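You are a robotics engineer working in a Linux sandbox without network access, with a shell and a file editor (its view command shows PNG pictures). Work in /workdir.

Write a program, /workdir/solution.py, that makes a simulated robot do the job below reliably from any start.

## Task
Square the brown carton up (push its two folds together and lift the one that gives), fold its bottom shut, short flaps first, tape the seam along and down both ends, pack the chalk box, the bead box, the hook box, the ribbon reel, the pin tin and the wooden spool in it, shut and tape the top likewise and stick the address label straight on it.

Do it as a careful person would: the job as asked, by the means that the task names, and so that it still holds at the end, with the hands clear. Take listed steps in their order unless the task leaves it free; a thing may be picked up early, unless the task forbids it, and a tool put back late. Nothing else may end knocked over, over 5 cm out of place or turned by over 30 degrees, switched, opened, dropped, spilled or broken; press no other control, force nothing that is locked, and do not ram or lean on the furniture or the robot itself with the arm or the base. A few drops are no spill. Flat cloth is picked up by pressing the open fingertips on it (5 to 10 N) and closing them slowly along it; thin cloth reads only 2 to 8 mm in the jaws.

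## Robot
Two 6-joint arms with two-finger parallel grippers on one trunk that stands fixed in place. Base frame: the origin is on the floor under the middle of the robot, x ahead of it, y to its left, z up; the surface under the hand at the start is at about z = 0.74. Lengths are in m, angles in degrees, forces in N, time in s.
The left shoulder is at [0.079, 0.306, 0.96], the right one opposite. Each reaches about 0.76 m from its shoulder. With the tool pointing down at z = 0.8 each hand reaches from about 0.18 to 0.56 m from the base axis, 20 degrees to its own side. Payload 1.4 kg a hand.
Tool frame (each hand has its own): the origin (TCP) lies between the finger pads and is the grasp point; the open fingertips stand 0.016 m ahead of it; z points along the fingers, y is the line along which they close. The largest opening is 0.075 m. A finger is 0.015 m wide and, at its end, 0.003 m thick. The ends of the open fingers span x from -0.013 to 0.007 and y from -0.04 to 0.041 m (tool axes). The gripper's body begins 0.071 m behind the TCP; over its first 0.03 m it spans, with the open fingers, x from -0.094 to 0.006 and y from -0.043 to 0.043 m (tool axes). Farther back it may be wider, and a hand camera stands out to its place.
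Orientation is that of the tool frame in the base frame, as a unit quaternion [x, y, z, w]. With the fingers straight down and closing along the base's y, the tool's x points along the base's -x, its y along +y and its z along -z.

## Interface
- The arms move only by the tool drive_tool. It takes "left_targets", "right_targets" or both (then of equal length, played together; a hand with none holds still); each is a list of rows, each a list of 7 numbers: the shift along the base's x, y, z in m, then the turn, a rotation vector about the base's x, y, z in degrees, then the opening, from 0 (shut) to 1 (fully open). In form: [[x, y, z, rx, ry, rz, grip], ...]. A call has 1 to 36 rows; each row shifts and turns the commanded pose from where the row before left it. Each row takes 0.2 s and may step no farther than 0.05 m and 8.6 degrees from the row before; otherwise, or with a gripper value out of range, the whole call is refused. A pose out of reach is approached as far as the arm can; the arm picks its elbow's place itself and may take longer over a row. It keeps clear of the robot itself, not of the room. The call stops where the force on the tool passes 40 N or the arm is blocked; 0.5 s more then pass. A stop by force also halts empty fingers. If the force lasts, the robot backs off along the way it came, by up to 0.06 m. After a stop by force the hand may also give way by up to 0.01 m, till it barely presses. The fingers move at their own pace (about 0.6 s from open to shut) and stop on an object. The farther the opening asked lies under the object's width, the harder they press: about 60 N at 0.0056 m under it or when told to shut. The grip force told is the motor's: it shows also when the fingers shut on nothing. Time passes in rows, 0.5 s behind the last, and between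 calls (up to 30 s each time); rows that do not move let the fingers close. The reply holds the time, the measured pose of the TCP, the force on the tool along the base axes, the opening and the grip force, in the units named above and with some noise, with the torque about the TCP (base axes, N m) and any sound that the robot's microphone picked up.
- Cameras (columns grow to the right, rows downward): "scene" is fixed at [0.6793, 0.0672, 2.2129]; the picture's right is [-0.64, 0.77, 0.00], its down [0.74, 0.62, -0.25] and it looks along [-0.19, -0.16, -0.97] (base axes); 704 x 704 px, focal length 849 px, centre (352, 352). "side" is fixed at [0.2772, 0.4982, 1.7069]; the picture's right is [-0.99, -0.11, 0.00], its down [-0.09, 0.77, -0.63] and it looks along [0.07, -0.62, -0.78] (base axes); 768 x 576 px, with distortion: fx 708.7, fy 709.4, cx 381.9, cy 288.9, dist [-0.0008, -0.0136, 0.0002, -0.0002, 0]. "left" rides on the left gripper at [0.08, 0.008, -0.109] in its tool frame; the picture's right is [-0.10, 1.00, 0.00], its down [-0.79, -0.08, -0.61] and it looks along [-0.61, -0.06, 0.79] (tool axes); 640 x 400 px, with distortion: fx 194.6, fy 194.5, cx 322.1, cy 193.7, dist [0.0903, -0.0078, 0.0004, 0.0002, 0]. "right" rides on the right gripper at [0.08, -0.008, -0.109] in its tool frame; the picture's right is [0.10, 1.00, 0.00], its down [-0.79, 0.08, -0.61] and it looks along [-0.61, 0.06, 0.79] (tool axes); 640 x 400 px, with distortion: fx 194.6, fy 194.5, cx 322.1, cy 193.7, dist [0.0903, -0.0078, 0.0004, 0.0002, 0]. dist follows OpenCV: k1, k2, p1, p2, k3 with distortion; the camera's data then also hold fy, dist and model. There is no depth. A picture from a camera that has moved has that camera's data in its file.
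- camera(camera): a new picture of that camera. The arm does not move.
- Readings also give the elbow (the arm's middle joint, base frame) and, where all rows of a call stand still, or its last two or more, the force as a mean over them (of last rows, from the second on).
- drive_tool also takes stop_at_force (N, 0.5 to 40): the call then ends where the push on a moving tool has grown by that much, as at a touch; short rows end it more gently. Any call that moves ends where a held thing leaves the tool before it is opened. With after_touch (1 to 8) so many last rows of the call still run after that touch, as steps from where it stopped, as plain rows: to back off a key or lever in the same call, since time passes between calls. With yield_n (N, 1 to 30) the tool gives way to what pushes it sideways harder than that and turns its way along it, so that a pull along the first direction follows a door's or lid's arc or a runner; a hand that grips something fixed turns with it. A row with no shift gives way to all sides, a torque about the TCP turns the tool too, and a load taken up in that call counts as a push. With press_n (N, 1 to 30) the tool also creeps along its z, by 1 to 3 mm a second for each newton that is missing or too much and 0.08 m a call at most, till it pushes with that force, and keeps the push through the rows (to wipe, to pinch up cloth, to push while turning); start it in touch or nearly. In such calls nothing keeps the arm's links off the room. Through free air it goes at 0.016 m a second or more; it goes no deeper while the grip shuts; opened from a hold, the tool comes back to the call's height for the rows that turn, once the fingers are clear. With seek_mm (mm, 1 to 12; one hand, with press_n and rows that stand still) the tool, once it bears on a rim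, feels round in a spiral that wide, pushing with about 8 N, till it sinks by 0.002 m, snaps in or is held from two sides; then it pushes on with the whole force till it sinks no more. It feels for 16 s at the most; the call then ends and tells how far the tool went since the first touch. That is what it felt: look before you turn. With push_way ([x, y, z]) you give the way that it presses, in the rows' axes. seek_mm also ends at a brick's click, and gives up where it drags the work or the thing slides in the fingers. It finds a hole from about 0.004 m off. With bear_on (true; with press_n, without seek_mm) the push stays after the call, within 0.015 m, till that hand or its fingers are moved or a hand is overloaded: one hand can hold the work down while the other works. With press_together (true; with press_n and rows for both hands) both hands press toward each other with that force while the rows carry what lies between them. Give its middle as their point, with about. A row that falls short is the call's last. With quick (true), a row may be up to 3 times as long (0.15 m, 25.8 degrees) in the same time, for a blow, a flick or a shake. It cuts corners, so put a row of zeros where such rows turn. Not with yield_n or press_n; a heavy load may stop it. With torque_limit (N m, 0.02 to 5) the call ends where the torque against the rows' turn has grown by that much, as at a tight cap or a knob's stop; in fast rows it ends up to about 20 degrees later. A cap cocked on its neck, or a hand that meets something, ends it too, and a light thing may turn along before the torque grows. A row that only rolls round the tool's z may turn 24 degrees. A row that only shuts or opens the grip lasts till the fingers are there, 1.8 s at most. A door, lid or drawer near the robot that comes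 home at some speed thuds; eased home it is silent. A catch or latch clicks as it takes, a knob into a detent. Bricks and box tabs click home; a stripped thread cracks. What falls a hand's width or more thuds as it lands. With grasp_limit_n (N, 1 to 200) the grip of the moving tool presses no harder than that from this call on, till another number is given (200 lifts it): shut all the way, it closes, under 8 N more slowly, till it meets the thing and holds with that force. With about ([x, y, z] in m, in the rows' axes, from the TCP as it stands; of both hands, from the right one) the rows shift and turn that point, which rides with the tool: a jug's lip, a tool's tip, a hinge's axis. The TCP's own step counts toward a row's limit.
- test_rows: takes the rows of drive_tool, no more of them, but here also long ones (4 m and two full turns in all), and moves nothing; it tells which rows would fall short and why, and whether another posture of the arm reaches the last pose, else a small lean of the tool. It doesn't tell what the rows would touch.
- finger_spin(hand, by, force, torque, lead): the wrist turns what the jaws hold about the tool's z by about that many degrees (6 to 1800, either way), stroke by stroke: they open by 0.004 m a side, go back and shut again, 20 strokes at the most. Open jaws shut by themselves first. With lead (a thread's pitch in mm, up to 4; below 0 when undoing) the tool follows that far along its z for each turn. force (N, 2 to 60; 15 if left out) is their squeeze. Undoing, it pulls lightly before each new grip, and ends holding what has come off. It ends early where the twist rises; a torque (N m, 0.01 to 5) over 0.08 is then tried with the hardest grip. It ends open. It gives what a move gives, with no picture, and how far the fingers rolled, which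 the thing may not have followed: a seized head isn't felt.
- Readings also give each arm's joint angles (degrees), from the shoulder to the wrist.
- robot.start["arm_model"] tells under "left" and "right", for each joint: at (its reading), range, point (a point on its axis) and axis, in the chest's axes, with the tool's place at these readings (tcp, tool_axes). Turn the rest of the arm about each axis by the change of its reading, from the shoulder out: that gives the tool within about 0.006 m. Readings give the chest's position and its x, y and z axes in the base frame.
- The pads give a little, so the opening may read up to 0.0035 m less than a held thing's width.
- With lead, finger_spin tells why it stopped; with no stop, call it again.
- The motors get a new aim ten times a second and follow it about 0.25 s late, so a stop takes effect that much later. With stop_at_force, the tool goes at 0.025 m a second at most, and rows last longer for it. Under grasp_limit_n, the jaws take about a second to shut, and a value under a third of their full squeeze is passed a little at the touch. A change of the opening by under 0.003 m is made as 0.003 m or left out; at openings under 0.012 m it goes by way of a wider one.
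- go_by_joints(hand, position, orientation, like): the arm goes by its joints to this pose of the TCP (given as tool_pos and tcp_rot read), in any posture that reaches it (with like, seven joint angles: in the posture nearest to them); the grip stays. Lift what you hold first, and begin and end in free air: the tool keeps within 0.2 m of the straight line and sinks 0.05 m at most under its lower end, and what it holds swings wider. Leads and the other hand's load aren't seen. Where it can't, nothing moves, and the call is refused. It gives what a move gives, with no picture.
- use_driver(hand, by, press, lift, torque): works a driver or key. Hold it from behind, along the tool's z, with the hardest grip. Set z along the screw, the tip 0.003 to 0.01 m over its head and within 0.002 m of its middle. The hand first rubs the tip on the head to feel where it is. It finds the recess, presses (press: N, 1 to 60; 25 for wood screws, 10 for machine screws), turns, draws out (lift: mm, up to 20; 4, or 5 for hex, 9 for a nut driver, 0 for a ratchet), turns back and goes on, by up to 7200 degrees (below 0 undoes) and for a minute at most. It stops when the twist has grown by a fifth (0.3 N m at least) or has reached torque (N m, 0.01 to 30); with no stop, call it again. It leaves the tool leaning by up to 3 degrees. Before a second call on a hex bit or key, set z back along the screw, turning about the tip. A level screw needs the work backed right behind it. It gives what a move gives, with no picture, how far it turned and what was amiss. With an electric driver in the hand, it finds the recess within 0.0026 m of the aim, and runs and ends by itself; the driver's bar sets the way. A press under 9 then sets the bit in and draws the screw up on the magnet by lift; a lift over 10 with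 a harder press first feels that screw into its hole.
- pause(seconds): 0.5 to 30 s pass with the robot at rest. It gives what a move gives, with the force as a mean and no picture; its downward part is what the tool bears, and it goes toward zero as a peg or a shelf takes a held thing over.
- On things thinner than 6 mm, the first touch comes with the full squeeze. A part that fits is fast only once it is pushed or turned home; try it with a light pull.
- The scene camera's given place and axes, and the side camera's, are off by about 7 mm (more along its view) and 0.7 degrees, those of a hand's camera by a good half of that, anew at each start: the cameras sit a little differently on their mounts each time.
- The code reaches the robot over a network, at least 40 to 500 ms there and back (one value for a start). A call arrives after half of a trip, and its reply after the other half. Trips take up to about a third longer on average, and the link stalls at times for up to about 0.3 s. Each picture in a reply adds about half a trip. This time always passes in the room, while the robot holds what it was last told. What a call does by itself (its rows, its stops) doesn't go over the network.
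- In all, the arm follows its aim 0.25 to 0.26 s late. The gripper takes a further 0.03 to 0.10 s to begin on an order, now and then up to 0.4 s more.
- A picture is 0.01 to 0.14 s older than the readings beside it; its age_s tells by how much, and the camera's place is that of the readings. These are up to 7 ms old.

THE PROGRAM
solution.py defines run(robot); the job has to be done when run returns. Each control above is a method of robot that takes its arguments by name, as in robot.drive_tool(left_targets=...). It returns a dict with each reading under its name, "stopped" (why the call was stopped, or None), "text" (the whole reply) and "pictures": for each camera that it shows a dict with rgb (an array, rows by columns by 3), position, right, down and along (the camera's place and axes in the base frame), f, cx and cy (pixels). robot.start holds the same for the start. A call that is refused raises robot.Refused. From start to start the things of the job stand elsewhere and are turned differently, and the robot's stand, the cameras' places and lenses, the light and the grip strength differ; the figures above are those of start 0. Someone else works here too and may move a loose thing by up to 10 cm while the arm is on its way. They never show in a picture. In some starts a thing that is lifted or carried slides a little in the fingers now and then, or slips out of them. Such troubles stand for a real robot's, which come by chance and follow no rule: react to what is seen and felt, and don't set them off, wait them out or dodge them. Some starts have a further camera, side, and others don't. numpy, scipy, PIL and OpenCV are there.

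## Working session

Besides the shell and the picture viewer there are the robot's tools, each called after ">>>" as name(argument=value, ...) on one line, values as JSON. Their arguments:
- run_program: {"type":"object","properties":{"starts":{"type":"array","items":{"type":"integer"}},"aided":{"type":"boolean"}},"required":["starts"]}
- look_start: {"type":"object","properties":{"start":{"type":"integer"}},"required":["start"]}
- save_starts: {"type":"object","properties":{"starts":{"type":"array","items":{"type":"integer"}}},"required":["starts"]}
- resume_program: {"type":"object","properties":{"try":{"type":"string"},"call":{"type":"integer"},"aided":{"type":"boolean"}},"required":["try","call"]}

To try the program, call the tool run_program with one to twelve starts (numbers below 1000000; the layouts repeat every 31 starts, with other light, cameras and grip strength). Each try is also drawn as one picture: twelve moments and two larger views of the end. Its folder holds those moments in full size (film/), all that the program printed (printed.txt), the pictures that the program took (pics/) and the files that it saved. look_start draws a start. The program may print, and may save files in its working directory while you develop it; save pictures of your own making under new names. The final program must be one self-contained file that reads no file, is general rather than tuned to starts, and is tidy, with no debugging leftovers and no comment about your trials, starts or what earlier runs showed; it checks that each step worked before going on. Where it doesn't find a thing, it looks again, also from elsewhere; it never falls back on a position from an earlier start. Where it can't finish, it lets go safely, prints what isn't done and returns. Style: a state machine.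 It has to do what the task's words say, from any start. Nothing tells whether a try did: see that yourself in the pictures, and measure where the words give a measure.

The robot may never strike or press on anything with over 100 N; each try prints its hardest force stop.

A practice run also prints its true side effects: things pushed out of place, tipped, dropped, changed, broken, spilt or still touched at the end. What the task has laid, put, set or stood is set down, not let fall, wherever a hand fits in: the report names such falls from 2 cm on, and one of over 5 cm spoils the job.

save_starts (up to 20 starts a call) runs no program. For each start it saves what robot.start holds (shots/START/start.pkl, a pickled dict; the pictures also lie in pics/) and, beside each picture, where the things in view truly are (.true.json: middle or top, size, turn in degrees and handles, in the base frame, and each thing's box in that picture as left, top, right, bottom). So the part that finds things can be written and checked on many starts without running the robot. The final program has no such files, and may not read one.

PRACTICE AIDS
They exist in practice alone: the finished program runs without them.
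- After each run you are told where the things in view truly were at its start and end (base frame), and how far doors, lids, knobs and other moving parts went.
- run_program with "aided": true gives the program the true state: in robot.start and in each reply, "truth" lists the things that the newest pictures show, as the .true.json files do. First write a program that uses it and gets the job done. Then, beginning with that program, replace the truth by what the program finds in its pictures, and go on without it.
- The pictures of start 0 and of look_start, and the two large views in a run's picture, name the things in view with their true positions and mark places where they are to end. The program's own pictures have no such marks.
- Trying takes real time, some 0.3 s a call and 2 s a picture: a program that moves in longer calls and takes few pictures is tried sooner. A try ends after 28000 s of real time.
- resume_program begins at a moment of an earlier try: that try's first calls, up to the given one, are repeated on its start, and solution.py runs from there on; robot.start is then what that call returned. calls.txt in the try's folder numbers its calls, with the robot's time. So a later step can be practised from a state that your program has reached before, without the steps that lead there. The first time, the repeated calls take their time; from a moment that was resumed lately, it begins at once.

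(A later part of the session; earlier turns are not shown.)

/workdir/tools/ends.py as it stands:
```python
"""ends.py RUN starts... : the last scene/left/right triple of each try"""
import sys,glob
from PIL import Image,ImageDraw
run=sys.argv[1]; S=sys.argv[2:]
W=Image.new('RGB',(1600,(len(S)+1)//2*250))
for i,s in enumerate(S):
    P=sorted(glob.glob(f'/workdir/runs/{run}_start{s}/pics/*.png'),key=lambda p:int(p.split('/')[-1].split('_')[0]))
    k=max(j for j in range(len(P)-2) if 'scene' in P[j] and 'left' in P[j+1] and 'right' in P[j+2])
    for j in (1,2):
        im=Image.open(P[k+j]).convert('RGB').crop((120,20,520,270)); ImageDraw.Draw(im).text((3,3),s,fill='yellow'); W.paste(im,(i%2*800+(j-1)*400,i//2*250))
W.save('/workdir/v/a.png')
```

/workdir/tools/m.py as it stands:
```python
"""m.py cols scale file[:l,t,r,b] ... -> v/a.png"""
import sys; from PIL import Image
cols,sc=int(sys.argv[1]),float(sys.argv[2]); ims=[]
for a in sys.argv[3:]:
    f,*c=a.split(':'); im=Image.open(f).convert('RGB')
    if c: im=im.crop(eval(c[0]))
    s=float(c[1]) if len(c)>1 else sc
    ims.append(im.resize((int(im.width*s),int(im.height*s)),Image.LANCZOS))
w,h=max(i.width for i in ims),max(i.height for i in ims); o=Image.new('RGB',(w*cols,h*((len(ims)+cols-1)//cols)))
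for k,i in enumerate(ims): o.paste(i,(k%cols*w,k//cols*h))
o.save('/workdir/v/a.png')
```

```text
truly, at the start (base frame, m): brown carton middle [0.495, -0.043, 0.742], turned -114.0 degrees; chalk box middle [0.635, 0.079, 0.752], turned -32.0 degrees; brown carton inside top [0.454, -0.024, 0.818], turned -114.0 degrees; bead box middle [0.425, 0.212, 0.757], turned -33.0 degrees; hook box middle [0.324, 0.136, 0.75], turned -121.0 degrees; ribbon reel middle [0.511, 0.133, 0.754], turned 117.0 degrees; pin tin middle [0.528, 0.236, 0.753], turned 87.0 degrees; wooden spool middle [0.577, 0.321, 0.76], turned -61.0 degrees; address label middle [0.619, 0.213, 0.815], turned -87.0 degrees; brown carton back bottom flap middle [0.352, -0.143, 0.751], turned to 0.0 degrees (shut 90.0, open 0.0); spool rod middle [0.415, 0.375, 0.794], turned -84.0 degrees; brown carton right bottom flap middle [0.341, -0.176, 0.744], turned to -0.0 degrees (shut 90.0, open 0.0); cone holder middle [0.323, 0.359, 0.757], turned -84.0 degrees; spool rod middle [0.456, 0.379, 0.794], turned -84.0 degrees; brown carton front bottom flap middle [0.414, -0.006, 0.742], turned to 0.0 degrees (shut 90.0, open 0.0); brown carton back wall middle [0.433, -0.179, 0.751], turned to 178.0 degrees (shut 90.0, open 0.0)
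truly, at the end (base frame, m): brown carton middle [0.575, -0.168, 0.792], turned -47.0 degrees; chalk box middle [0.589, -0.242, 0.759], turned 124.0 degrees; brown carton inside top [0.519, -0.22, 0.748], turned -47.0 degrees; bead box middle [0.549, -0.19, 0.76], turned 122.0 degrees; hook box middle [0.498, -0.147, 0.757], turned -43.0 degrees; ribbon reel middle [0.469, -0.197, 0.761], turned 55.0 degrees; pin tin middle [0.539, -0.274, 0.76], turned 26.0 degrees; wooden spool middle [0.503, -0.236, 0.764], turned 62.0 degrees; address label middle [0.5, -0.247, 0.845], turned -136.0 degrees; spool rod middle [0.415, 0.375, 0.794], turned -84.0 degrees; spool rod middle [0.456, 0.379, 0.794], turned -84.0 degrees; cone holder middle [0.316, 0.419, 0.757], turned -84.0 degrees; cone holder middle [0.323, 0.359, 0.757], turned -84.0 degrees; cone holder middle [0.309, 0.479, 0.757], turned -84.0 degrees; spool rod middle [0.498, 0.384, 0.794], turned -84.0 degrees; cone holder middle [0.303, 0.538, 0.757], turned -84.0 degrees
truly, parts that move: brown carton back bottom flap turns from 90 (shut) to 0 (open) degrees: 0 at the start, -2.5 to 90.2 on the way, 90 at the end; brown carton right bottom flap turns from 90 (shut) to 0 (open) degrees: -0 at the start, -1.3 to 163.9 on the way, 89.7 at the end; brown carton front bottom flap turns from 90 (shut) to 0 (open) degrees: 0 at the start, -4.8 to 90.4 on the way, 90 at the end; brown carton back wall turns from 90 (shut) to 0 (open) degrees: 178 at the start, 90.6 to 178 on the way, 91.2 at the end; brown carton left bottom flap turns from 90 (shut) to 0 (open) degrees: 0 at the start, 0 to 163.5 on the way, 89.7 at the end; brown carton left wall turns from 90 (shut) to 0 (open) degrees: 2 at the start, 2 to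 89.4 on the way, 88.8 at the end; brown carton left top flap turns from 90 (shut) to 0 (open) degrees: 0 at the start, -0.6 to 146.6 on the way, 89.9 at the end; brown carton front top flap turns from 90 (shut) to 0 (open) degrees: 0 at the start, -1 to 90.3 on the way, 90.2 at the end
Trouble in fetch: the fingers missed the chalk box
Trouble in fetch: stopped in row 6 (left hand): the held thing left the tool; the commanded pose is now the measured one
Done.

start 167: the program ran to its end; ended at 1757 s after 888 calls; force stops 0; side effects: none; picture: runs/123_start167/film.png
truly, at the start (base frame, m): brown carton middle [0.429, -0.178, 0.742], turned -89.0 degrees; chalk box middle [0.448, 0.167, 0.752], turned -74.0 degrees; brown carton inside top [0.384, -0.178, 0.818], turned -89.0 degrees; bead box middle [0.423, -0.014, 0.757], turned -129.0 degrees; hook box middle [0.615, -0.03, 0.75], turned 65.0 degrees; ribbon reel middle [0.563, 0.081, 0.754], turned -67.0 degrees; pin tin middle [0.348, 0.027, 0.753], turned 24.0 degrees; wooden spool middle [0.379, 0.144, 0.76], turned -7.0 degrees; address label middle [0.661, 0.132, 0.815], turned -88.0 degrees; cone holder middle [0.381, 0.396, 0.757], turned -96.0 degrees; cone holder middle [0.387, 0.455, 0.757], turned -96.0 degrees; cone holder middle [0.374, 0.336, 0.757], turned -96.0 degrees; brown carton front bottom flap middle [0.34, -0.179, 0.742], turned to 0.0 degrees (shut 90.0, open 0.0); brown carton left bottom flap middle [0.343, -0.144, 0.748], turned to 0.0 degrees (shut 90.0, open 0.0); brown carton left wall middle [0.428, -0.142, 0.748], turned to 2.0 degrees (shut 90.0, open 0.0); brown carton back bottom flap middle [0.343, -0.329, 0.751], turned to 0.0 degrees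 (shut 90.0, open 0.0)
truly, at the end (base frame, m): brown carton middle [0.552, -0.186, 0.792], turned -52.0 degrees; chalk box middle [0.56, -0.262, 0.759], turned 121.0 degrees; brown carton inside top [0.491, -0.233, 0.748], turned -52.0 degrees; bead box middle [0.523, -0.211, 0.76], turned -56.0 degrees; hook box middle [0.478, -0.161, 0.757], turned 134.0 degrees; ribbon reel middle [0.447, -0.209, 0.761], turned -96.0 degrees; pin tin middle [0.506, -0.289, 0.76], turned 12.0 degrees; wooden spool middle [0.477, -0.256, 0.764], turned 103.0 degrees; address label middle [0.474, -0.262, 0.845], turned -143.0 degrees; cone holder middle [0.381, 0.396, 0.757], turned -96.0 degrees; cone holder middle [0.387, 0.455, 0.757], turned -96.0 degrees; cone holder middle [0.374, 0.336, 0.757], turned -96.0 degrees; spool rod middle [0.461, 0.271, 0.794], turned -96.0 degrees; cone holder middle [0.368, 0.276, 0.757], turned -96.0 degrees; felt pad middle [0.395, 0.531, 0.744], turned -96.0 degrees; spool rod middle [0.502, 0.267, 0.794], turned -96.0 degrees
truly, parts that move: brown carton front bottom flap turns from 90 (shut) to 0 (open) degrees: 0 at the start, -1.6 to 90.3 on the way, 90 at the end; brown carton left bottom flap turns from 90 (shut) to 0 (open) degrees: 0 at the start, 0 to 162.3 on the way, 89.7 at the end; brown carton left wall turns from 90 (shut) to 0 (open) degrees: 2 at the start, 2 to 89.9 on the way, 87.6 at the end; brown carton back bottom flap turns from 90 (shut) to 0 (open) degrees: 0 at the start, -1.9 to 90.3 on the way, 90 at the end; brown carton left top flap turns from 90 (shut) to 0 (open) degrees: 0 at the start, 0 to 146.6 on the way, 90 at the end; brown carton front top flap turns from 90 (shut) to 0 (open) degrees: 0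 at the start, -1.4 to 90.3 on the way, 90.2 at the end; brown carton back wall turns from 90 (shut) to 0 (open) degrees: 178 at the start, 90.1 to 178 on the way, 92.4 at the end; brown carton back top flap turns from 90 (shut) to 0 (open) degrees: 0 at the start, -0.7 to 90.3 on the way, 90.3 at the end
Trouble in fetch: the fingers missed the chalk box
Done.

start 168: the program ran to its end; ended at 1500 s after 879 calls; force stops 0; side effects: none; picture: runs/123_start168/film.png
truly, at the start (base frame, m): brown carton middle [0.478, -0.051, 0.742], turned -93.0 degrees; chalk box middle [0.445, 0.13, 0.752], turned 64.0 degrees; brown carton inside top [0.433, -0.048, 0.818], turned -93.0 degrees; bead box middle [0.318, 0.27, 0.757], turned -11.0 degrees; hook box middle [0.529, 0.133, 0.75], turned -121.0 degrees; ribbon reel middle [0.405, 0.274, 0.754], turned -13.0 degrees; pin tin middle [0.368, 0.158, 0.753], turned 74.0 degrees; wooden spool middle [0.616, 0.263, 0.76], turned 104.0 degrees; address label middle [0.649, 0.136, 0.815], turned -81.0 degrees; brown carton front bottom flap middle [0.389, -0.046, 0.742], turned to 0.0 degrees (shut 90.0, open 0.0); brown carton left bottom flap middle [0.395, -0.011, 0.748], turned to 0.0 degrees (shut 90.0, open 0.0); brown carton back bottom flap middle [0.38, -0.195, 0.751], turned to 0.0 degrees (shut 90.0, open 0.0); spool rod middle [0.424, 0.354, 0.794], turned -94.0 degrees; spool rod middle [0.466, 0.351, 0.794], turned -94.0 degrees; brown carton left wall middle [0.48, -0.016, 0.748], turned to 2.0 degrees (shut 90.0, open 0.0); cone holder middle [0.331, 0.356, 0.757], turned -94.0 degrees
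truly, at the end (base frame, m): brown carton middle [0.537, -0.133, 0.792], turned -52.0 degrees; chalk box middle [0.545, -0.206, 0.759], turned -60.0 degrees; brown carton inside top [0.477, -0.18, 0.748], turned -52.0 degrees; bead box middle [0.502, -0.152, 0.76], turned 131.0 degrees; hook box middle [0.46, -0.108, 0.757], turned 129.0 degrees; ribbon reel middle [0.429, -0.144, 0.761], turned -129.0 degrees; pin tin middle [0.488, -0.231, 0.76], turned 52.0 degrees; wooden spool middle [0.457, -0.193, 0.764], turned -171.0 degrees; address label middle [0.455, -0.202, 0.845], turned -142.0 degrees; spool rod middle [0.424, 0.354, 0.794], turned -94.0 degrees; cone holder middle [0.335, 0.416, 0.757], turned -94.0 degrees; cone holder middle [0.331, 0.356, 0.757], turned -94.0 degrees; spool rod middle [0.466, 0.351, 0.794], turned -94.0 degrees; cone holder middle [0.34, 0.476, 0.757], turned -94.0 degrees; cone holder middle [0.344, 0.536, 0.757], turned -94.0 degrees; spool rod middle [0.508, 0.348, 0.794], turned -94.0 degrees
truly, parts that move: brown carton front bottom flap turns from 90 (shut) to 0 (open) degrees: 0 at the start, -2.8 to 90.3 on the way, 90 at the end; brown carton left bottom flap turns from 90 (shut) to 0 (open) degrees: 0 at the start, 0 to 164 on the way, 89.7 at the end; brown carton back bottom flap turns from 90 (shut) to 0 (open) degrees: 0 at the start, -1.5 to 90.3 on the way, 90 at the end; brown carton left wall turns from 90 (shut) to 0 (open) degrees: 2 at the start, 2 to 90.3 on the way, 89.1 at the end; brown carton back wall turns from 90 (shut) to 0 (open) degrees: 178 at the start, 89.7 to 178 on the way, 90.9 at the end; brown carton left top flap turns from 90 (shut) to 0 (open) degrees: 0 at the start, 0 to 146.6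 on the way, 90 at the end; brown carton front top flap turns from 90 (shut) to 0 (open) degrees: 0 at the start, -3.2 to 90.3 on the way, 90.2 at the end; brown carton back top flap turns from 90 (shut) to 0 (open) degrees: 0 at the start, -1.3 to 90.3 on the way, 90.3 at the end
Trouble in fetch: the fingers missed the hook box
Done.

start 169: the program ran to its end; ended at 1509 s after 817 calls; force stops 0; side effects: none; picture: runs/123_start169/film.png
truly, at the start (base frame, m): brown carton middle [0.514, -0.075, 0.742], turned -82.0 degrees; chalk box middle [0.448, 0.191, 0.752], turned 169.0 degrees; brown carton inside top [0.47, -0.081, 0.818], turned -82.0 degrees; bead box middle [0.621, 0.197, 0.757], turned -106.0 degrees; hook box middle [0.549, 0.182, 0.75], turned 96.0 degrees; ribbon reel middle [0.343, 0.133, 0.754], turned 7.0 degrees; pin tin middle [0.522, 0.095, 0.753], turned -147.0 degrees; wooden spool middle [0.671, -0.023, 0.76], turned -35.0 degrees; address label middle [0.716, 0.092, 0.815], turned -84.0 degrees; cone holder middle [0.4, 0.47, 0.757], turned -94.0 degrees; felt pad middle [0.406, 0.546, 0.744], turned -94.0 degrees; felt pad middle [0.411, 0.629, 0.744], turned -94.0 degrees; brown carton front bottom flap middle [0.426, -0.087, 0.742], turned to 0.0 degrees (shut 90.0, open 0.0); cone holder middle [0.396, 0.41, 0.757], turned -94.0 degrees; brown carton left bottom flap middle [0.425, -0.052, 0.748], turned to 0.0 degrees (shut 90.0, open 0.0); brown carton back bottom flap middle [0.447, -0.235, 0.751], turned to 0.0 degrees (shut 90.0, open 0.0)
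truly, at the end (base frame, m): brown carton middle [0.537, -0.17, 0.792], turned -52.0 degrees; chalk box middle [0.545, -0.243, 0.759], turned -57.0 degrees; brown carton inside top [0.477, -0.218, 0.748], turned -52.0 degrees; bead box middle [0.507, -0.192, 0.76], turned -53.0 degrees; hook box middle [0.462, -0.149, 0.757], turned 130.0 degrees; ribbon reel middle [0.433, -0.187, 0.761], turned 3.0 degrees; pin tin middle [0.49, -0.271, 0.76], turned 164.0 degrees; wooden spool middle [0.461, -0.237, 0.764], turned 165.0 degrees; address label middle [0.456, -0.242, 0.845], turned -141.0 degrees; cone holder middle [0.396, 0.41, 0.757], turned -94.0 degrees; cone holder middle [0.392, 0.35, 0.757], turned -94.0 degrees; cone holder middle [0.388, 0.29, 0.757], turned -94.0 degrees; spool rod middle [0.481, 0.289, 0.794], turned -94.0 degrees; brown carton back top flap middle [0.45, -0.246, 0.843], turned to 90.3 degrees (shut 90.0, open 0.0); spool rod middle [0.523, 0.286, 0.794], turned -94.0 degrees; brown carton left top flap middle [0.433, -0.162, 0.839], turned to 89.9 degrees (shut 90.0, open 0.0)
truly, parts that move: brown carton front bottom flap turns from 90 (shut) to 0 (open) degrees: 0 at the start, -2.3 to 90.3 on the way, 90 at the end; brown carton left bottom flap turns from 90 (shut) to 0 (open) degrees: 0 at the start, -1.8 to 165.1 on the way, 89.7 at the end; brown carton back bottom flap turns from 90 (shut) to 0 (open) degrees: 0 at the start, -2.7 to 90.3 on the way, 90 at the end; brown carton left wall turns from 90 (shut) to 0 (open) degrees: 2 at the start, 2 to 89.6 on the way, 87.9 at the end; brown carton left top flap turns from 90 (shut) to 0 (open) degrees: 0 at the start, -0.4 to 146.6 on the way, 89.9 at the end; brown carton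 front top flap turns from 90 (shut) to 0 (open) degrees: 0 at the start, -0.1 to 90.3 on the way, 90.2 at the end; brown carton back wall turns from 90 (shut) to 0 (open) degrees: 178 at the start, 90.4 to 178 on the way, 92.1 at the end; brown carton right bottom flap turns from 90 (shut) to 0 (open) degrees: -0 at the start, -0 to 165.8 on the way, 89.7 at the end
Done.

start 170: the program ran to its end; ended at 2683 s after 1000 calls; force stops 0; side effects: none; picture: runs/123_start170/film.png
truly, at the start (base frame, m): brown carton middle [0.347, -0.28, 0.742], turned -114.0 degrees; chalk box middle [0.515, 0.084, 0.752], turned 167.0 degrees; brown carton inside top [0.307, -0.261, 0.818], turned -114.0 degrees; bead box middle [0.266, 0.042, 0.757], turned 14.0 degrees; hook box middle [0.515, -0.117, 0.75], turned 87.0 degrees; ribbon reel middle [0.288, -0.081, 0.754], turned -36.0 degrees; pin tin middle [0.372, -0.089, 0.753], turned -13.0 degrees; wooden spool middle [0.427, 0.048, 0.76], turned 162.0 degrees; address label middle [0.594, -0.018, 0.815], turned -96.0 degrees; cone holder middle [0.312, 0.358, 0.757], turned -96.0 degrees; cone holder middle [0.306, 0.298, 0.757], turned -96.0 degrees; brown carton left bottom flap middle [0.284, -0.213, 0.748], turned to 0.0 degrees (shut 90.0, open 0.0); brown carton front bottom flap middle [0.266, -0.243, 0.742], turned to 0.0 degrees (shut 90.0, open 0.0); felt pad middle [0.319, 0.434, 0.744], turned -96.0 degrees; brown carton left wall middle [0.362, -0.248, 0.748], turned to 2.0 degrees (shut 90.0, open 0.0); thread guide bar middle [0.403, 0.389, 0.746], turned -96.0 degrees
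truly, at the end (base frame, m): brown carton middle [0.508, -0.169, 0.792], turned -60.0 degrees; chalk box middle [0.508, -0.242, 0.759], turned 113.0 degrees; brown carton inside top [0.442, -0.208, 0.748], turned -60.0 degrees; bead box middle [0.482, -0.191, 0.76], turned 119.0 degrees; hook box middle [0.442, -0.134, 0.757], turned -58.0 degrees; ribbon reel middle [0.397, -0.173, 0.761], turned 160.0 degrees; pin tin middle [0.45, -0.262, 0.76], turned -85.0 degrees; wooden spool middle [0.426, -0.225, 0.764], turned -15.0 degrees; address label middle [0.594, -0.018, 0.815], turned -96.0 degrees; cone holder middle [0.312, 0.358, 0.757], turned -96.0 degrees; felt pad middle [0.319, 0.434, 0.744], turned -96.0 degrees; cone holder middle [0.306, 0.298, 0.757], turned -96.0 degrees; thread guide bar middle [0.403, 0.389, 0.746], turned -96.0 degrees; felt pad middle [0.327, 0.516, 0.744], turned -96.0 degrees; cone holder middle [0.3, 0.239, 0.757], turned -96.0 degrees; brown carton back top flap middle [0.41, -0.23, 0.843], turned to 90.3 degrees (shut 90.0, open 0.0)
truly, parts that move: brown carton left bottom flap turns from 90 (shut) to 0 (open) degrees: 0 at the start, -1.4 to 163.8 on the way, 89.7 at the end; brown carton front bottom flap turns from 90 (shut) to 0 (open) degrees: 0 at the start, -3.6 to 90.3 on the way, 90 at the end; brown carton left wall turns from 90 (shut) to 0 (open) degrees: 2 at the start, 2 to 89.4 on the way, 88.9 at the end; brown carton back top flap turns from 90 (shut) to 0 (open) degrees: 0 at the start, -0.6 to 90.4 on the way, 90.3 at the end; brown carton front top flap turns from 90 (shut) to 0 (open) degrees: 0 at the start, -3.5 to 90.3 on the way, 90.3 at the end; brown carton back wall turns from 90 (shut) to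 0 (open) degrees: 178 at the start, 90.6 to 178 on the way, 91.1 at the end; brown carton left top flap turns from 90 (shut) to 0 (open) degrees: 0 at the start, -0.8 to 146.6 on the way, 90 at the end; brown carton back bottom flap turns from 90 (shut) to 0 (open) degrees: 0 at the start, -11.5 to 90.3 on the way, 90 at the end
Trouble in tape: the tape has not taken hold
Trouble in take_gun: the tape gun is not where it was seen
Trouble in tape: there is no room to hold the carton
Trouble in check_tape: stopped in row 31 (right hand): the held thing left the tool; the commanded pose is now the measured one
Trouble in return_gun: the fingers do not get down beside the handle of the tape gun
Trouble in return_gun: the fingers do not get down beside the handle of the tape gun
Trouble in return_gun: the fingers do not get down beside the handle of the tape gun
Trouble in return_gun: the fingers do not get down beside the handle of the tape gun
Trouble in return_gun: the fingers do not get down beside the handle of the tape gun
Trouble in return_gun: the fingers do not get down beside the handle of the tape gun
Trouble in return_gun: the fingers do not get down beside the handle of the tape gun
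Trouble in return_gun: the fingers do not get down beside the handle of the tape gun
Trouble in return_gun: the fingers do not get down beside the handle of the tape gun
Not done: sticking the label on, tidying up.

start 171: the program ran to its end; ended at 1488 s after 862 calls; force stops 0; side effects: none; picture: runs/123_start171/film.png
truly, at the start (base frame, m): brown carton middle [0.431, -0.122, 0.742], turned -86.0 degrees; chalk box middle [0.266, 0.022, 0.752], turned -166.0 degrees; brown carton inside top [0.387, -0.125, 0.818], turned -86.0 degrees; bead box middle [0.279, 0.111, 0.757], turned 15.0 degrees; hook box middle [0.496, 0.079, 0.75], turned 34.0 degrees; ribbon reel middle [0.31, 0.235, 0.754], turned 18.0 degrees; pin tin middle [0.382, 0.17, 0.753], turned -86.0 degrees; wooden spool middle [0.418, 0.228, 0.76], turned -174.0 degrees; address label middle [0.594, 0.14, 0.815], turned -86.0 degrees; brown carton front bottom flap middle [0.343, -0.128, 0.742], turned to 0.0 degrees (shut 90.0, open 0.0); brown carton left bottom flap middle [0.344, -0.093, 0.748], turned to 0.0 degrees (shut 90.0, open 0.0); brown carton back bottom flap middle [0.353, -0.278, 0.751], turned to 0.0 degrees (shut 90.0, open 0.0); brown carton left wall middle [0.429, -0.087, 0.748], turned to 2.0 degrees (shut 90.0, open 0.0); brown carton back wall middle [0.442, -0.272, 0.751], turned to 178.0 degrees (shut 90.0, open 0.0); spool rod middle [0.377, 0.305, 0.794], turned -86.0 degrees; brown carton front top flap middle [0.52, -0.116, 0.742], turned to 0.0 degrees (shut 90.0, open 0.0)
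truly, at the end (base frame, m): brown carton middle [0.614, -0.15, 0.792], turned -48.0 degrees; chalk box middle [0.623, -0.218, 0.759], turned -54.0 degrees; brown carton inside top [0.558, -0.201, 0.748], turned -48.0 degrees; bead box middle [0.584, -0.174, 0.76], turned 132.0 degrees; hook box middle [0.544, -0.127, 0.757], turned -47.0 degrees; ribbon reel middle [0.507, -0.17, 0.761], turned -90.0 degrees; pin tin middle [0.573, -0.251, 0.76], turned -93.0 degrees; wooden spool middle [0.543, -0.216, 0.764], turned -24.0 degrees; address label middle [0.538, -0.224, 0.845], turned -138.0 degrees; spool rod middle [0.377, 0.305, 0.794], turned -86.0 degrees; spool rod middle [0.418, 0.308, 0.794], turned -86.0 degrees; cone holder middle [0.276, 0.413, 0.757], turned -86.0 degrees; cone holder middle [0.28, 0.354, 0.757], turned -86.0 degrees; spool rod middle [0.46, 0.311, 0.794], turned -86.0 degrees; cone holder middle [0.284, 0.294, 0.757], turned -86.0 degrees; thread mast middle [0.558, 0.318, 0.85], turned -86.0 degrees
truly, parts that move: brown carton front bottom flap turns from 90 (shut) to 0 (open) degrees: 0 at the start, -3 to 90.3 on the way, 90 at the end; brown carton left bottom flap turns from 90 (shut) to 0 (open) degrees: 0 at the start, -1.8 to 162.2 on the way, 89.7 at the end; brown carton back bottom flap turns from 90 (shut) to 0 (open) degrees: 0 at the start, -1.8 to 90.3 on the way, 90 at the end; brown carton left wall turns from 90 (shut) to 0 (open) degrees: 2 at the start, 2 to 90.1 on the way, 89.1 at the end; brown carton back wall turns from 90 (shut) to 0 (open) degrees: 178 at the start, 89.9 to 178 on the way, 90.9 at the end; brown carton front top flap turns from 90 (shut) to 0 (open) degrees: 0 at the start, -1.1 to 90.3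 on the way, 90.2 at the end; brown carton left top flap turns from 90 (shut) to 0 (open) degrees: 0 at the start, -0.5 to 146.5 on the way, 89.9 at the end; brown carton back top flap turns from 90 (shut) to 0 (open) degrees: 0 at the start, 0 to 90.3 on the way, 90.2 at the end
Done.

start 172: the program ran to its end; ended at 1459 s after 856 calls; force stops 0; side effects: none; picture: runs/123_start172/film.png
truly, at the start (base frame, m): brown carton middle [0.498, -0.207, 0.742], turned -97.0 degrees; chalk box middle [0.454, 0.016, 0.752], turned -136.0 degrees; brown carton inside top [0.453, -0.202, 0.818], turned -97.0 degrees; bead box middle [0.486, 0.095, 0.757], turned -176.0 degrees; hook box middle [0.689, -0.026, 0.75], turned -180.0 degrees; ribbon reel middle [0.422, 0.159, 0.754], turned 178.0 degrees; pin tin middle [0.572, -0.031, 0.753], turned 24.0 degrees; wooden spool middle [0.577, 0.145, 0.76], turned -119.0 degrees; address label middle [0.755, 0.067, 0.815], turned -95.0 degrees; brown carton front bottom flap middle [0.409, -0.196, 0.742], turned to 0.0 degrees (shut 90.0, open 0.0); brown carton back bottom flap middle [0.392, -0.345, 0.751], turned to 0.0 degrees (shut 90.0, open 0.0); brown carton left bottom flap middle [0.417, -0.162, 0.748], turned to 0.0 degrees (shut 90.0, open 0.0); brown carton back wall middle [0.48, -0.356, 0.751], turned to 178.0 degrees (shut 90.0, open 0.0); cone holder middle [0.453, 0.435, 0.757], turned -96.0 degrees; brown carton left wall middle [0.502, -0.172, 0.748], turned to 2.0 degrees (shut 90.0, open 0.0); cone holder middle [0.447, 0.375, 0.757], turned -96.0 degrees
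truly, at the end (base frame, m): brown carton middle [0.554, -0.176, 0.792], turned -52.0 degrees; chalk box middle [0.559, -0.253, 0.759], turned 124.0 degrees; brown carton inside top [0.493, -0.223, 0.748], turned -52.0 degrees; bead box middle [0.524, -0.199, 0.76], turned -59.0 degrees; hook box middle [0.483, -0.15, 0.757], turned -46.0 degrees; ribbon reel middle [0.451, -0.196, 0.761], turned -178.0 degrees; pin tin middle [0.507, -0.279, 0.76], turned 66.0 degrees; wooden spool middle [0.477, -0.243, 0.764], turned -179.0 degrees; address label middle [0.474, -0.249, 0.845], turned -143.0 degrees; cone holder middle [0.447, 0.375, 0.757], turned -96.0 degrees; cone holder middle [0.453, 0.435, 0.757], turned -96.0 degrees; cone holder middle [0.441, 0.315, 0.757], turned -96.0 degrees; brown carton back top flap middle [0.465, -0.251, 0.843], turned to 90.3 degrees (shut 90.0, open 0.0); cone holder middle [0.434, 0.256, 0.757], turned -96.0 degrees; felt pad middle [0.461, 0.51, 0.744], turned -96.0 degrees; brown carton left top flap middle [0.45, -0.166, 0.839], turned to 90.0 degrees (shut 90.0, open 0.0)
truly, parts that move: brown carton front bottom flap turns from 90 (shut) to 0 (open) degrees: 0 at the start, -3.8 to 90.3 on the way, 90 at the end; brown carton back bottom flap turns from 90 (shut) to 0 (open) degrees: 0 at the start, -2.1 to 90.3 on the way, 90 at the end; brown carton left bottom flap turns from 90 (shut) to 0 (open) degrees: 0 at the start, -1.4 to 163.7 on the way, 89.7 at the end; brown carton back wall turns from 90 (shut) to 0 (open) degrees: 178 at the start, 89.5 to 178 on the way, 91.8 at the end; brown carton left wall turns from 90 (shut) to 0 (open) degrees: 2 at the start, 2 to 90.5 on the way, 88.2 at the end; brown carton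 left top flap turns from 90 (shut) to 0 (open) degrees: 0 at the start, -0.5 to 146.6 on the way, 90 at the end; brown carton front top flap turns from 90 (shut) to 0 (open) degrees: 0 at the start, 0 to 90.3 on the way, 90.2 at the end; brown carton right bottom flap turns from 90 (shut) to 0 (open) degrees: -0 at the start, -0.5 to 165.7 on the way, 89.7 at the end
Trouble in fetch: the fingers missed the ribbon reel
Trouble in fetch: the ribbon reel is not where it was seen
Done.

start 173: the program ran to its end; ended at 1559 s after 879 calls; force stops 0; side effects: none; picture: runs/123_start173/film.png
truly, at the start (base frame, m): brown carton middle [0.494, -0.138, 0.742], turned -66.0 degrees; chalk box middle [0.315, -0.002, 0.752], turned 98.0 degrees; brown carton inside top [0.453, -0.156, 0.818], turned -66.0 degrees; bead box middle [0.539, 0.172, 0.757], turned 30.0 degrees; hook box middle [0.449, 0.107, 0.75], turned -69.0 degrees; ribbon reel middle [0.292, 0.207, 0.754], turned -39.0 degrees; pin tin middle [0.368, 0.244, 0.753], turned 91.0 degrees; wooden spool middle [0.443, 0.219, 0.76], turned -151.0 degrees; address label middle [0.641, 0.184, 0.815], turned -79.0 degrees; cone holder middle [0.323, 0.451, 0.757], turned -90.0 degrees; cone holder middle [0.323, 0.511, 0.757], turned -90.0 degrees; cone holder middle [0.323, 0.391, 0.757], turned -90.0 degrees; brown carton left bottom flap middle [0.402, -0.14, 0.748], turned to 0.0 degrees (shut 90.0, open 0.0); brown carton front bottom flap middle [0.412, -0.173, 0.742], turned to 0.0 degrees (shut 90.0, open 0.0); cone holder middle [0.322, 0.331, 0.757], turned -90.0 degrees; felt pad middle [0.323, 0.587, 0.744], turned -90.0 degrees
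truly, at the end (base frame, m): brown carton middle [0.578, -0.167, 0.792], turned -52.0 degrees; chalk box middle [0.587, -0.236, 0.759], turned -60.0 degrees; brown carton inside top [0.518, -0.214, 0.748], turned -52.0 degrees; bead box middle [0.549, -0.19, 0.76], turned 125.0 degrees; hook box middle [0.508, -0.14, 0.757], turned -44.0 degrees; ribbon reel middle [0.472, -0.188, 0.761], turned 149.0 degrees; pin tin middle [0.532, -0.268, 0.76], turned 85.0 degrees; wooden spool middle [0.502, -0.23, 0.764], turned -5.0 degrees; address label middle [0.492, -0.234, 0.845], turned -141.0 degrees; spool rod middle [0.415, 0.335, 0.794], turned -90.0 degrees; cone holder middle [0.323, 0.391, 0.757], turned -90.0 degrees; cone holder middle [0.323, 0.451, 0.757], turned -90.0 degrees; spool rod middle [0.457, 0.335, 0.794], turned -90.0 degrees; cone holder middle [0.322, 0.331, 0.757], turned -90.0 degrees; cone holder middle [0.323, 0.511, 0.757], turned -90.0 degrees; spool rod middle [0.499, 0.335, 0.794], turned -90.0 degrees
truly, parts that move: brown carton left bottom flap turns from 90 (shut) to 0 (open) degrees: 0 at the start, -1.2 to 162.1 on the way, 89.7 at the end; brown carton front bottom flap turns from 90 (shut) to 0 (open) degrees: 0 at the start, -3.7 to 90.3 on the way, 90 at the end; brown carton left wall turns from 90 (shut) to 0 (open) degrees: 2 at the start, 2 to 92.4 on the way, 88.3 at the end; brown carton left top flap turns from 90 (shut) to 0 (open) degrees: 0 at the start, -1.2 to 146.6 on the way, 89.9 at the end; brown carton front top flap turns from 90 (shut) to 0 (open) degrees: 0 at the start, -3.1 to 90.3 on the way, 90.2 at the end; brown carton back bottom flap turns from 90 (shut) to 0 (open) degrees: 0 at the start, -1.8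 to 90.3 on the way, 90 at the end; brown carton back wall turns from 90 (shut) to 0 (open) degrees: 178 at the start, 87.6 to 178 on the way, 91.7 at the end; brown carton back top flap turns from 90 (shut) to 0 (open) degrees: 0 at the start, -0.3 to 90.3 on the way, 90.2 at the end
Trouble in fetch: the bead box is not where it was seen
Done.
```

```bash
cd /workdir; grep -c "fingers missed the [chbrpw]" runs/{112,114,122,113,111}_*/printed.txt runs/{122,113,111}_*/trace.txt 2>/dev/null | grep -v ":0"; head -3 runs/123_start167/calls.txt | cut -c1-300; grep -n "grasp_limit_n.: 15\|grasp_limit_n=15" runs/123_start167/calls.txt | cut -c1-260 | head -20; cat tools/pic.py; ls runs/123_start167/pics | wc -l
```

```text
runs/112_start119/printed.txt:1
runs/112_start128/printed.txt:1
runs/112_start135/printed.txt:1
runs/112_start136/printed.txt:1
runs/114_start153/printed.txt:1
runs/122_start149/printed.txt:1
runs/122_start157/printed.txt:1
runs/122_start159/printed.txt:1
runs/122_start160/printed.txt:1
runs/122_start162/printed.txt:1
runs/113_start119/printed.txt:1
runs/113_start140/printed.txt:1
runs/113_start144/printed.txt:1
runs/111_start101/printed.txt:1
runs/111_start103/printed.txt:1
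runs/111_start106/printed.txt:1
runs/111_start112/printed.txt:1
runs/111_start120/printed.txt:1
runs/111_start122/printed.txt:1
runs/111_start98/printed.txt:1
runs/122_start149/trace.txt:1
runs/122_start157/trace.txt:1
runs/122_start159/trace.txt:1
runs/122_start160/trace.txt:1
runs/122_start162/trace.txt:1
runs/113_start119/trace.txt:1
runs/113_start140/trace.txt:1
runs/113_start144/trace.txt:1
runs/111_start101/trace.txt:1
runs/111_start103/trace.txt:1
runs/111_start106/trace.txt:1
runs/111_start112/trace.txt:1
runs/111_start120/trace.txt:1
runs/111_start122/trace.txt:1
runs/111_start98/trace.txt:1
1 1.2 s pause
2 3.5 s drive_tool
3 5.6 s drive_tool
"""pic.py RUN/START CALL... -> paths of the pictures taken at (or last before) these calls"""
import sys,glob
def pic(run,call):
    d='/workdir/runs/%s_start%s'%tuple(run.split('/'))
    P=[p for p in sorted(glob.glob(d+'/pics/*.png'),key=lambda p:int(p.split('/')[-1].split('_')[0])) if '/000_' not in p]
    C=[int(l.split()[0]) for l in open(d+'/calls.txt') if 'camera' in l and l[0].isdigit()]
    C=C[len(C)-len(P):]
    return [p for p,c in zip(P,C) if c<=call][-1]
if __name__=='__main__': print(*[pic(sys.argv[1],int(c)) for c in sys.argv[2:]])
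468
```

```bash
cd /workdir; python3 tools/ends.py 123 163 164 165 166 167 168 169 170 171 172 173
```

```text
(no output)
```

View /workdir/v/a.png

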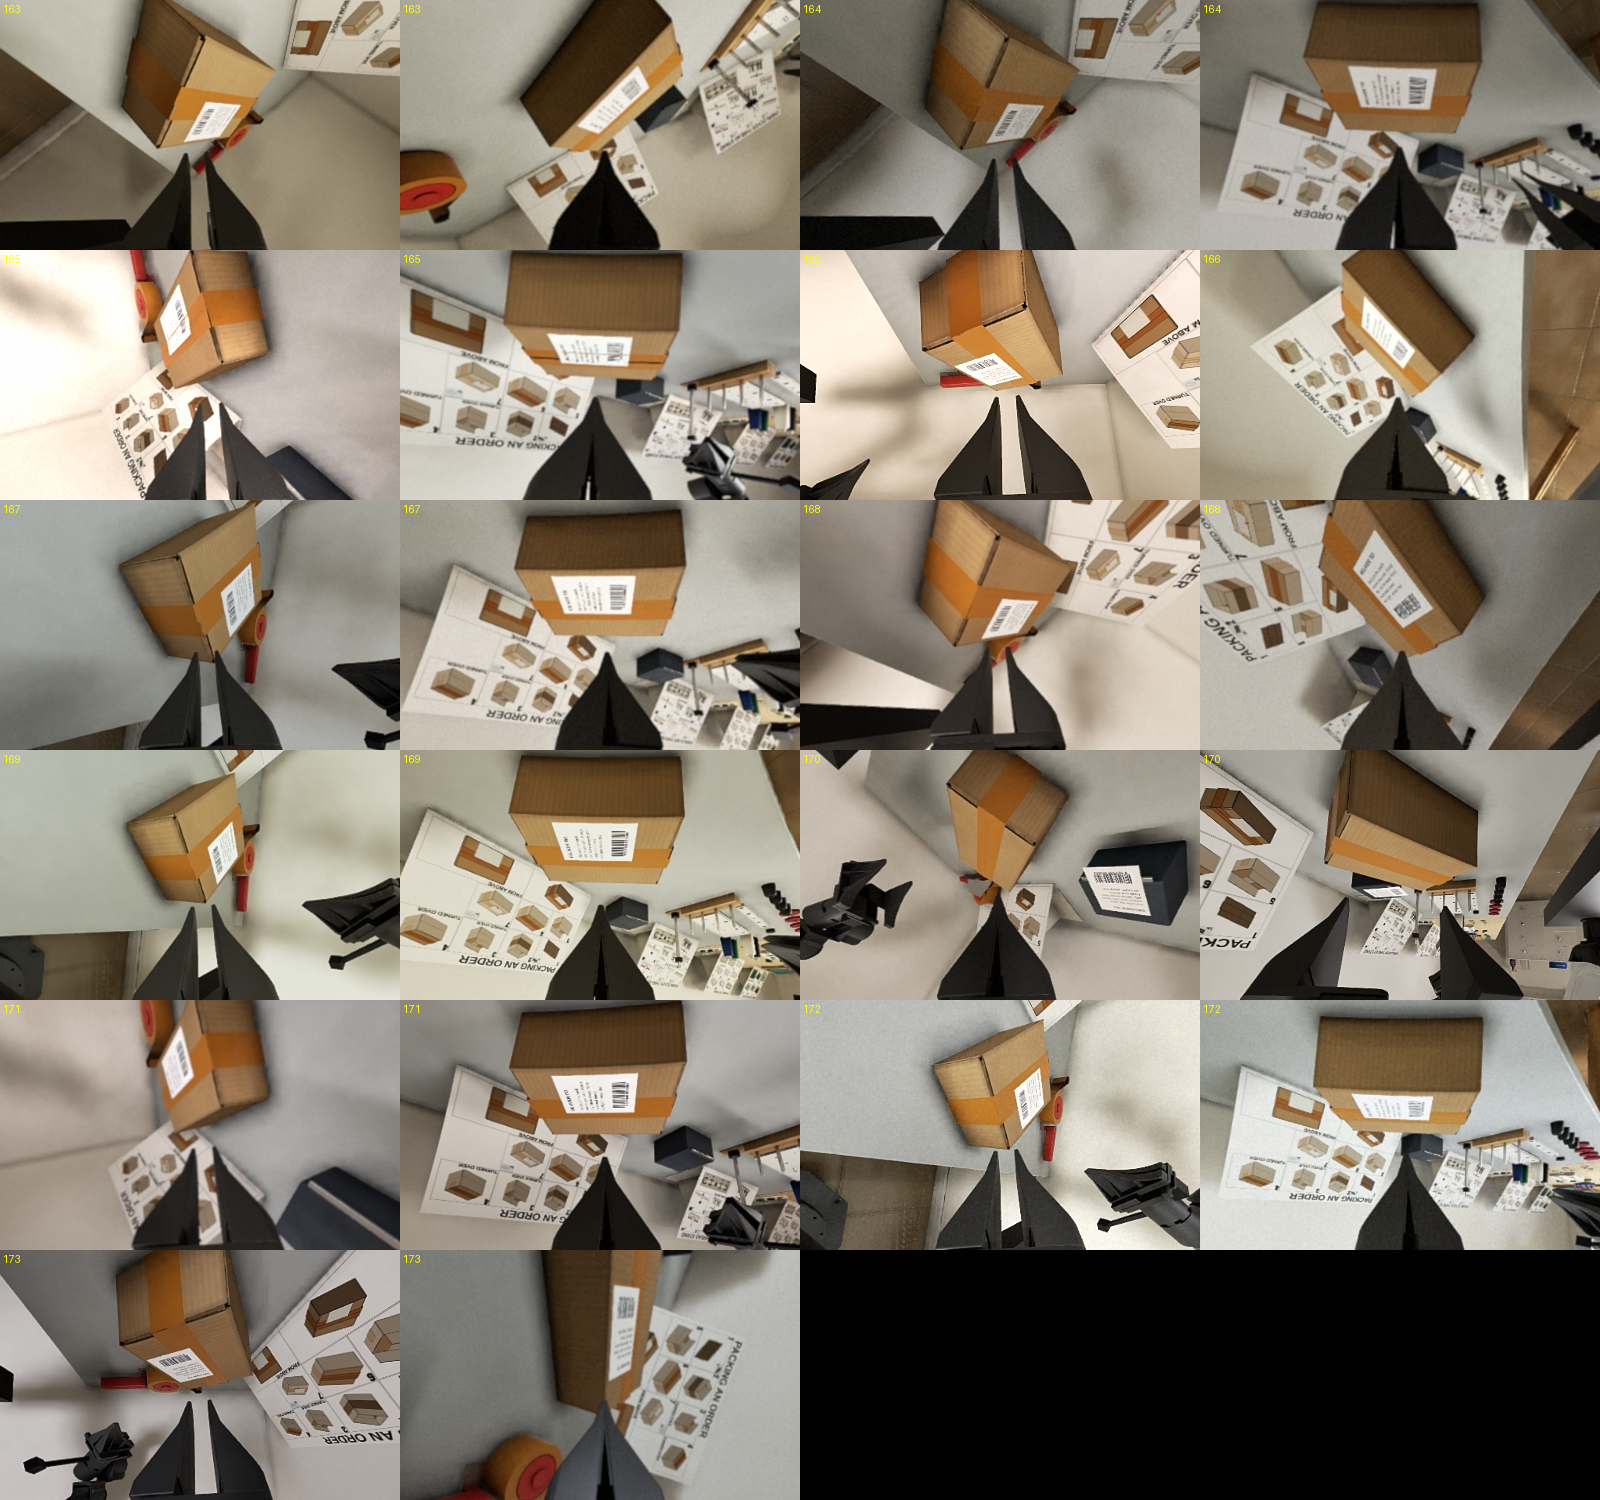

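```bash
cd /workdir; ls runs/123_start165/pics/*.png | sort -V | tail -6; ls runs/123_start170/pics/*.png | sort -V | tail -14; ls runs/123_start170/film; grep -n "" runs/123_start170/calls.txt | awk '{print $1,$2,$4,$5,$6,$7,$8,$9}' | grep -i "stop\|left the" | tail
```

```text
runs/123_start165/pics/860_left.png
runs/123_start165/pics/861_right.png
runs/123_start165/pics/881_scene.png
runs/123_start165/pics/882_left.png
runs/123_start165/pics/883_right.png
runs/123_start165/pics/884_scene.png
runs/123_start170/pics/1003_right.png
runs/123_start170/pics/1004_scene.png
runs/123_start170/pics/1007_scene.png
runs/123_start170/pics/1009_right.png
runs/123_start170/pics/1010_scene.png
runs/123_start170/pics/1012_right.png
runs/123_start170/pics/1021_scene.png
runs/123_start170/pics/1022_left.png
runs/123_start170/pics/1023_right.png
runs/123_start170/pics/1024_scene.png
runs/123_start170/pics/1027_scene.png
runs/123_start170/pics/1029_right.png
runs/123_start170/pics/1030_scene.png
runs/123_start170/pics/1032_right.png
00_0s.png
01_631s.png
02_1064s.png
03_1298s.png
04_1524s.png
05_1775s.png
06_2036s.png
07_2168s.png
08_2298s.png
09_2429s.png
10_2559s.png
11_2683s.png
```

```bash
cd /workdir; a=runs/123_start165/pics; b=runs/123_start170/pics; python3 tools/m.py 3 2 $a/882_left.png:180,0,480,240 $a/883_right.png:150,0,470,240 $a/884_scene.png:130,260,430,500 $b/1029_right.png:170,60,490,340 $b/1032_right.png:170,60,490,340 $b/1030_scene.png:100,220,420,500
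```

```text
(no output)
```

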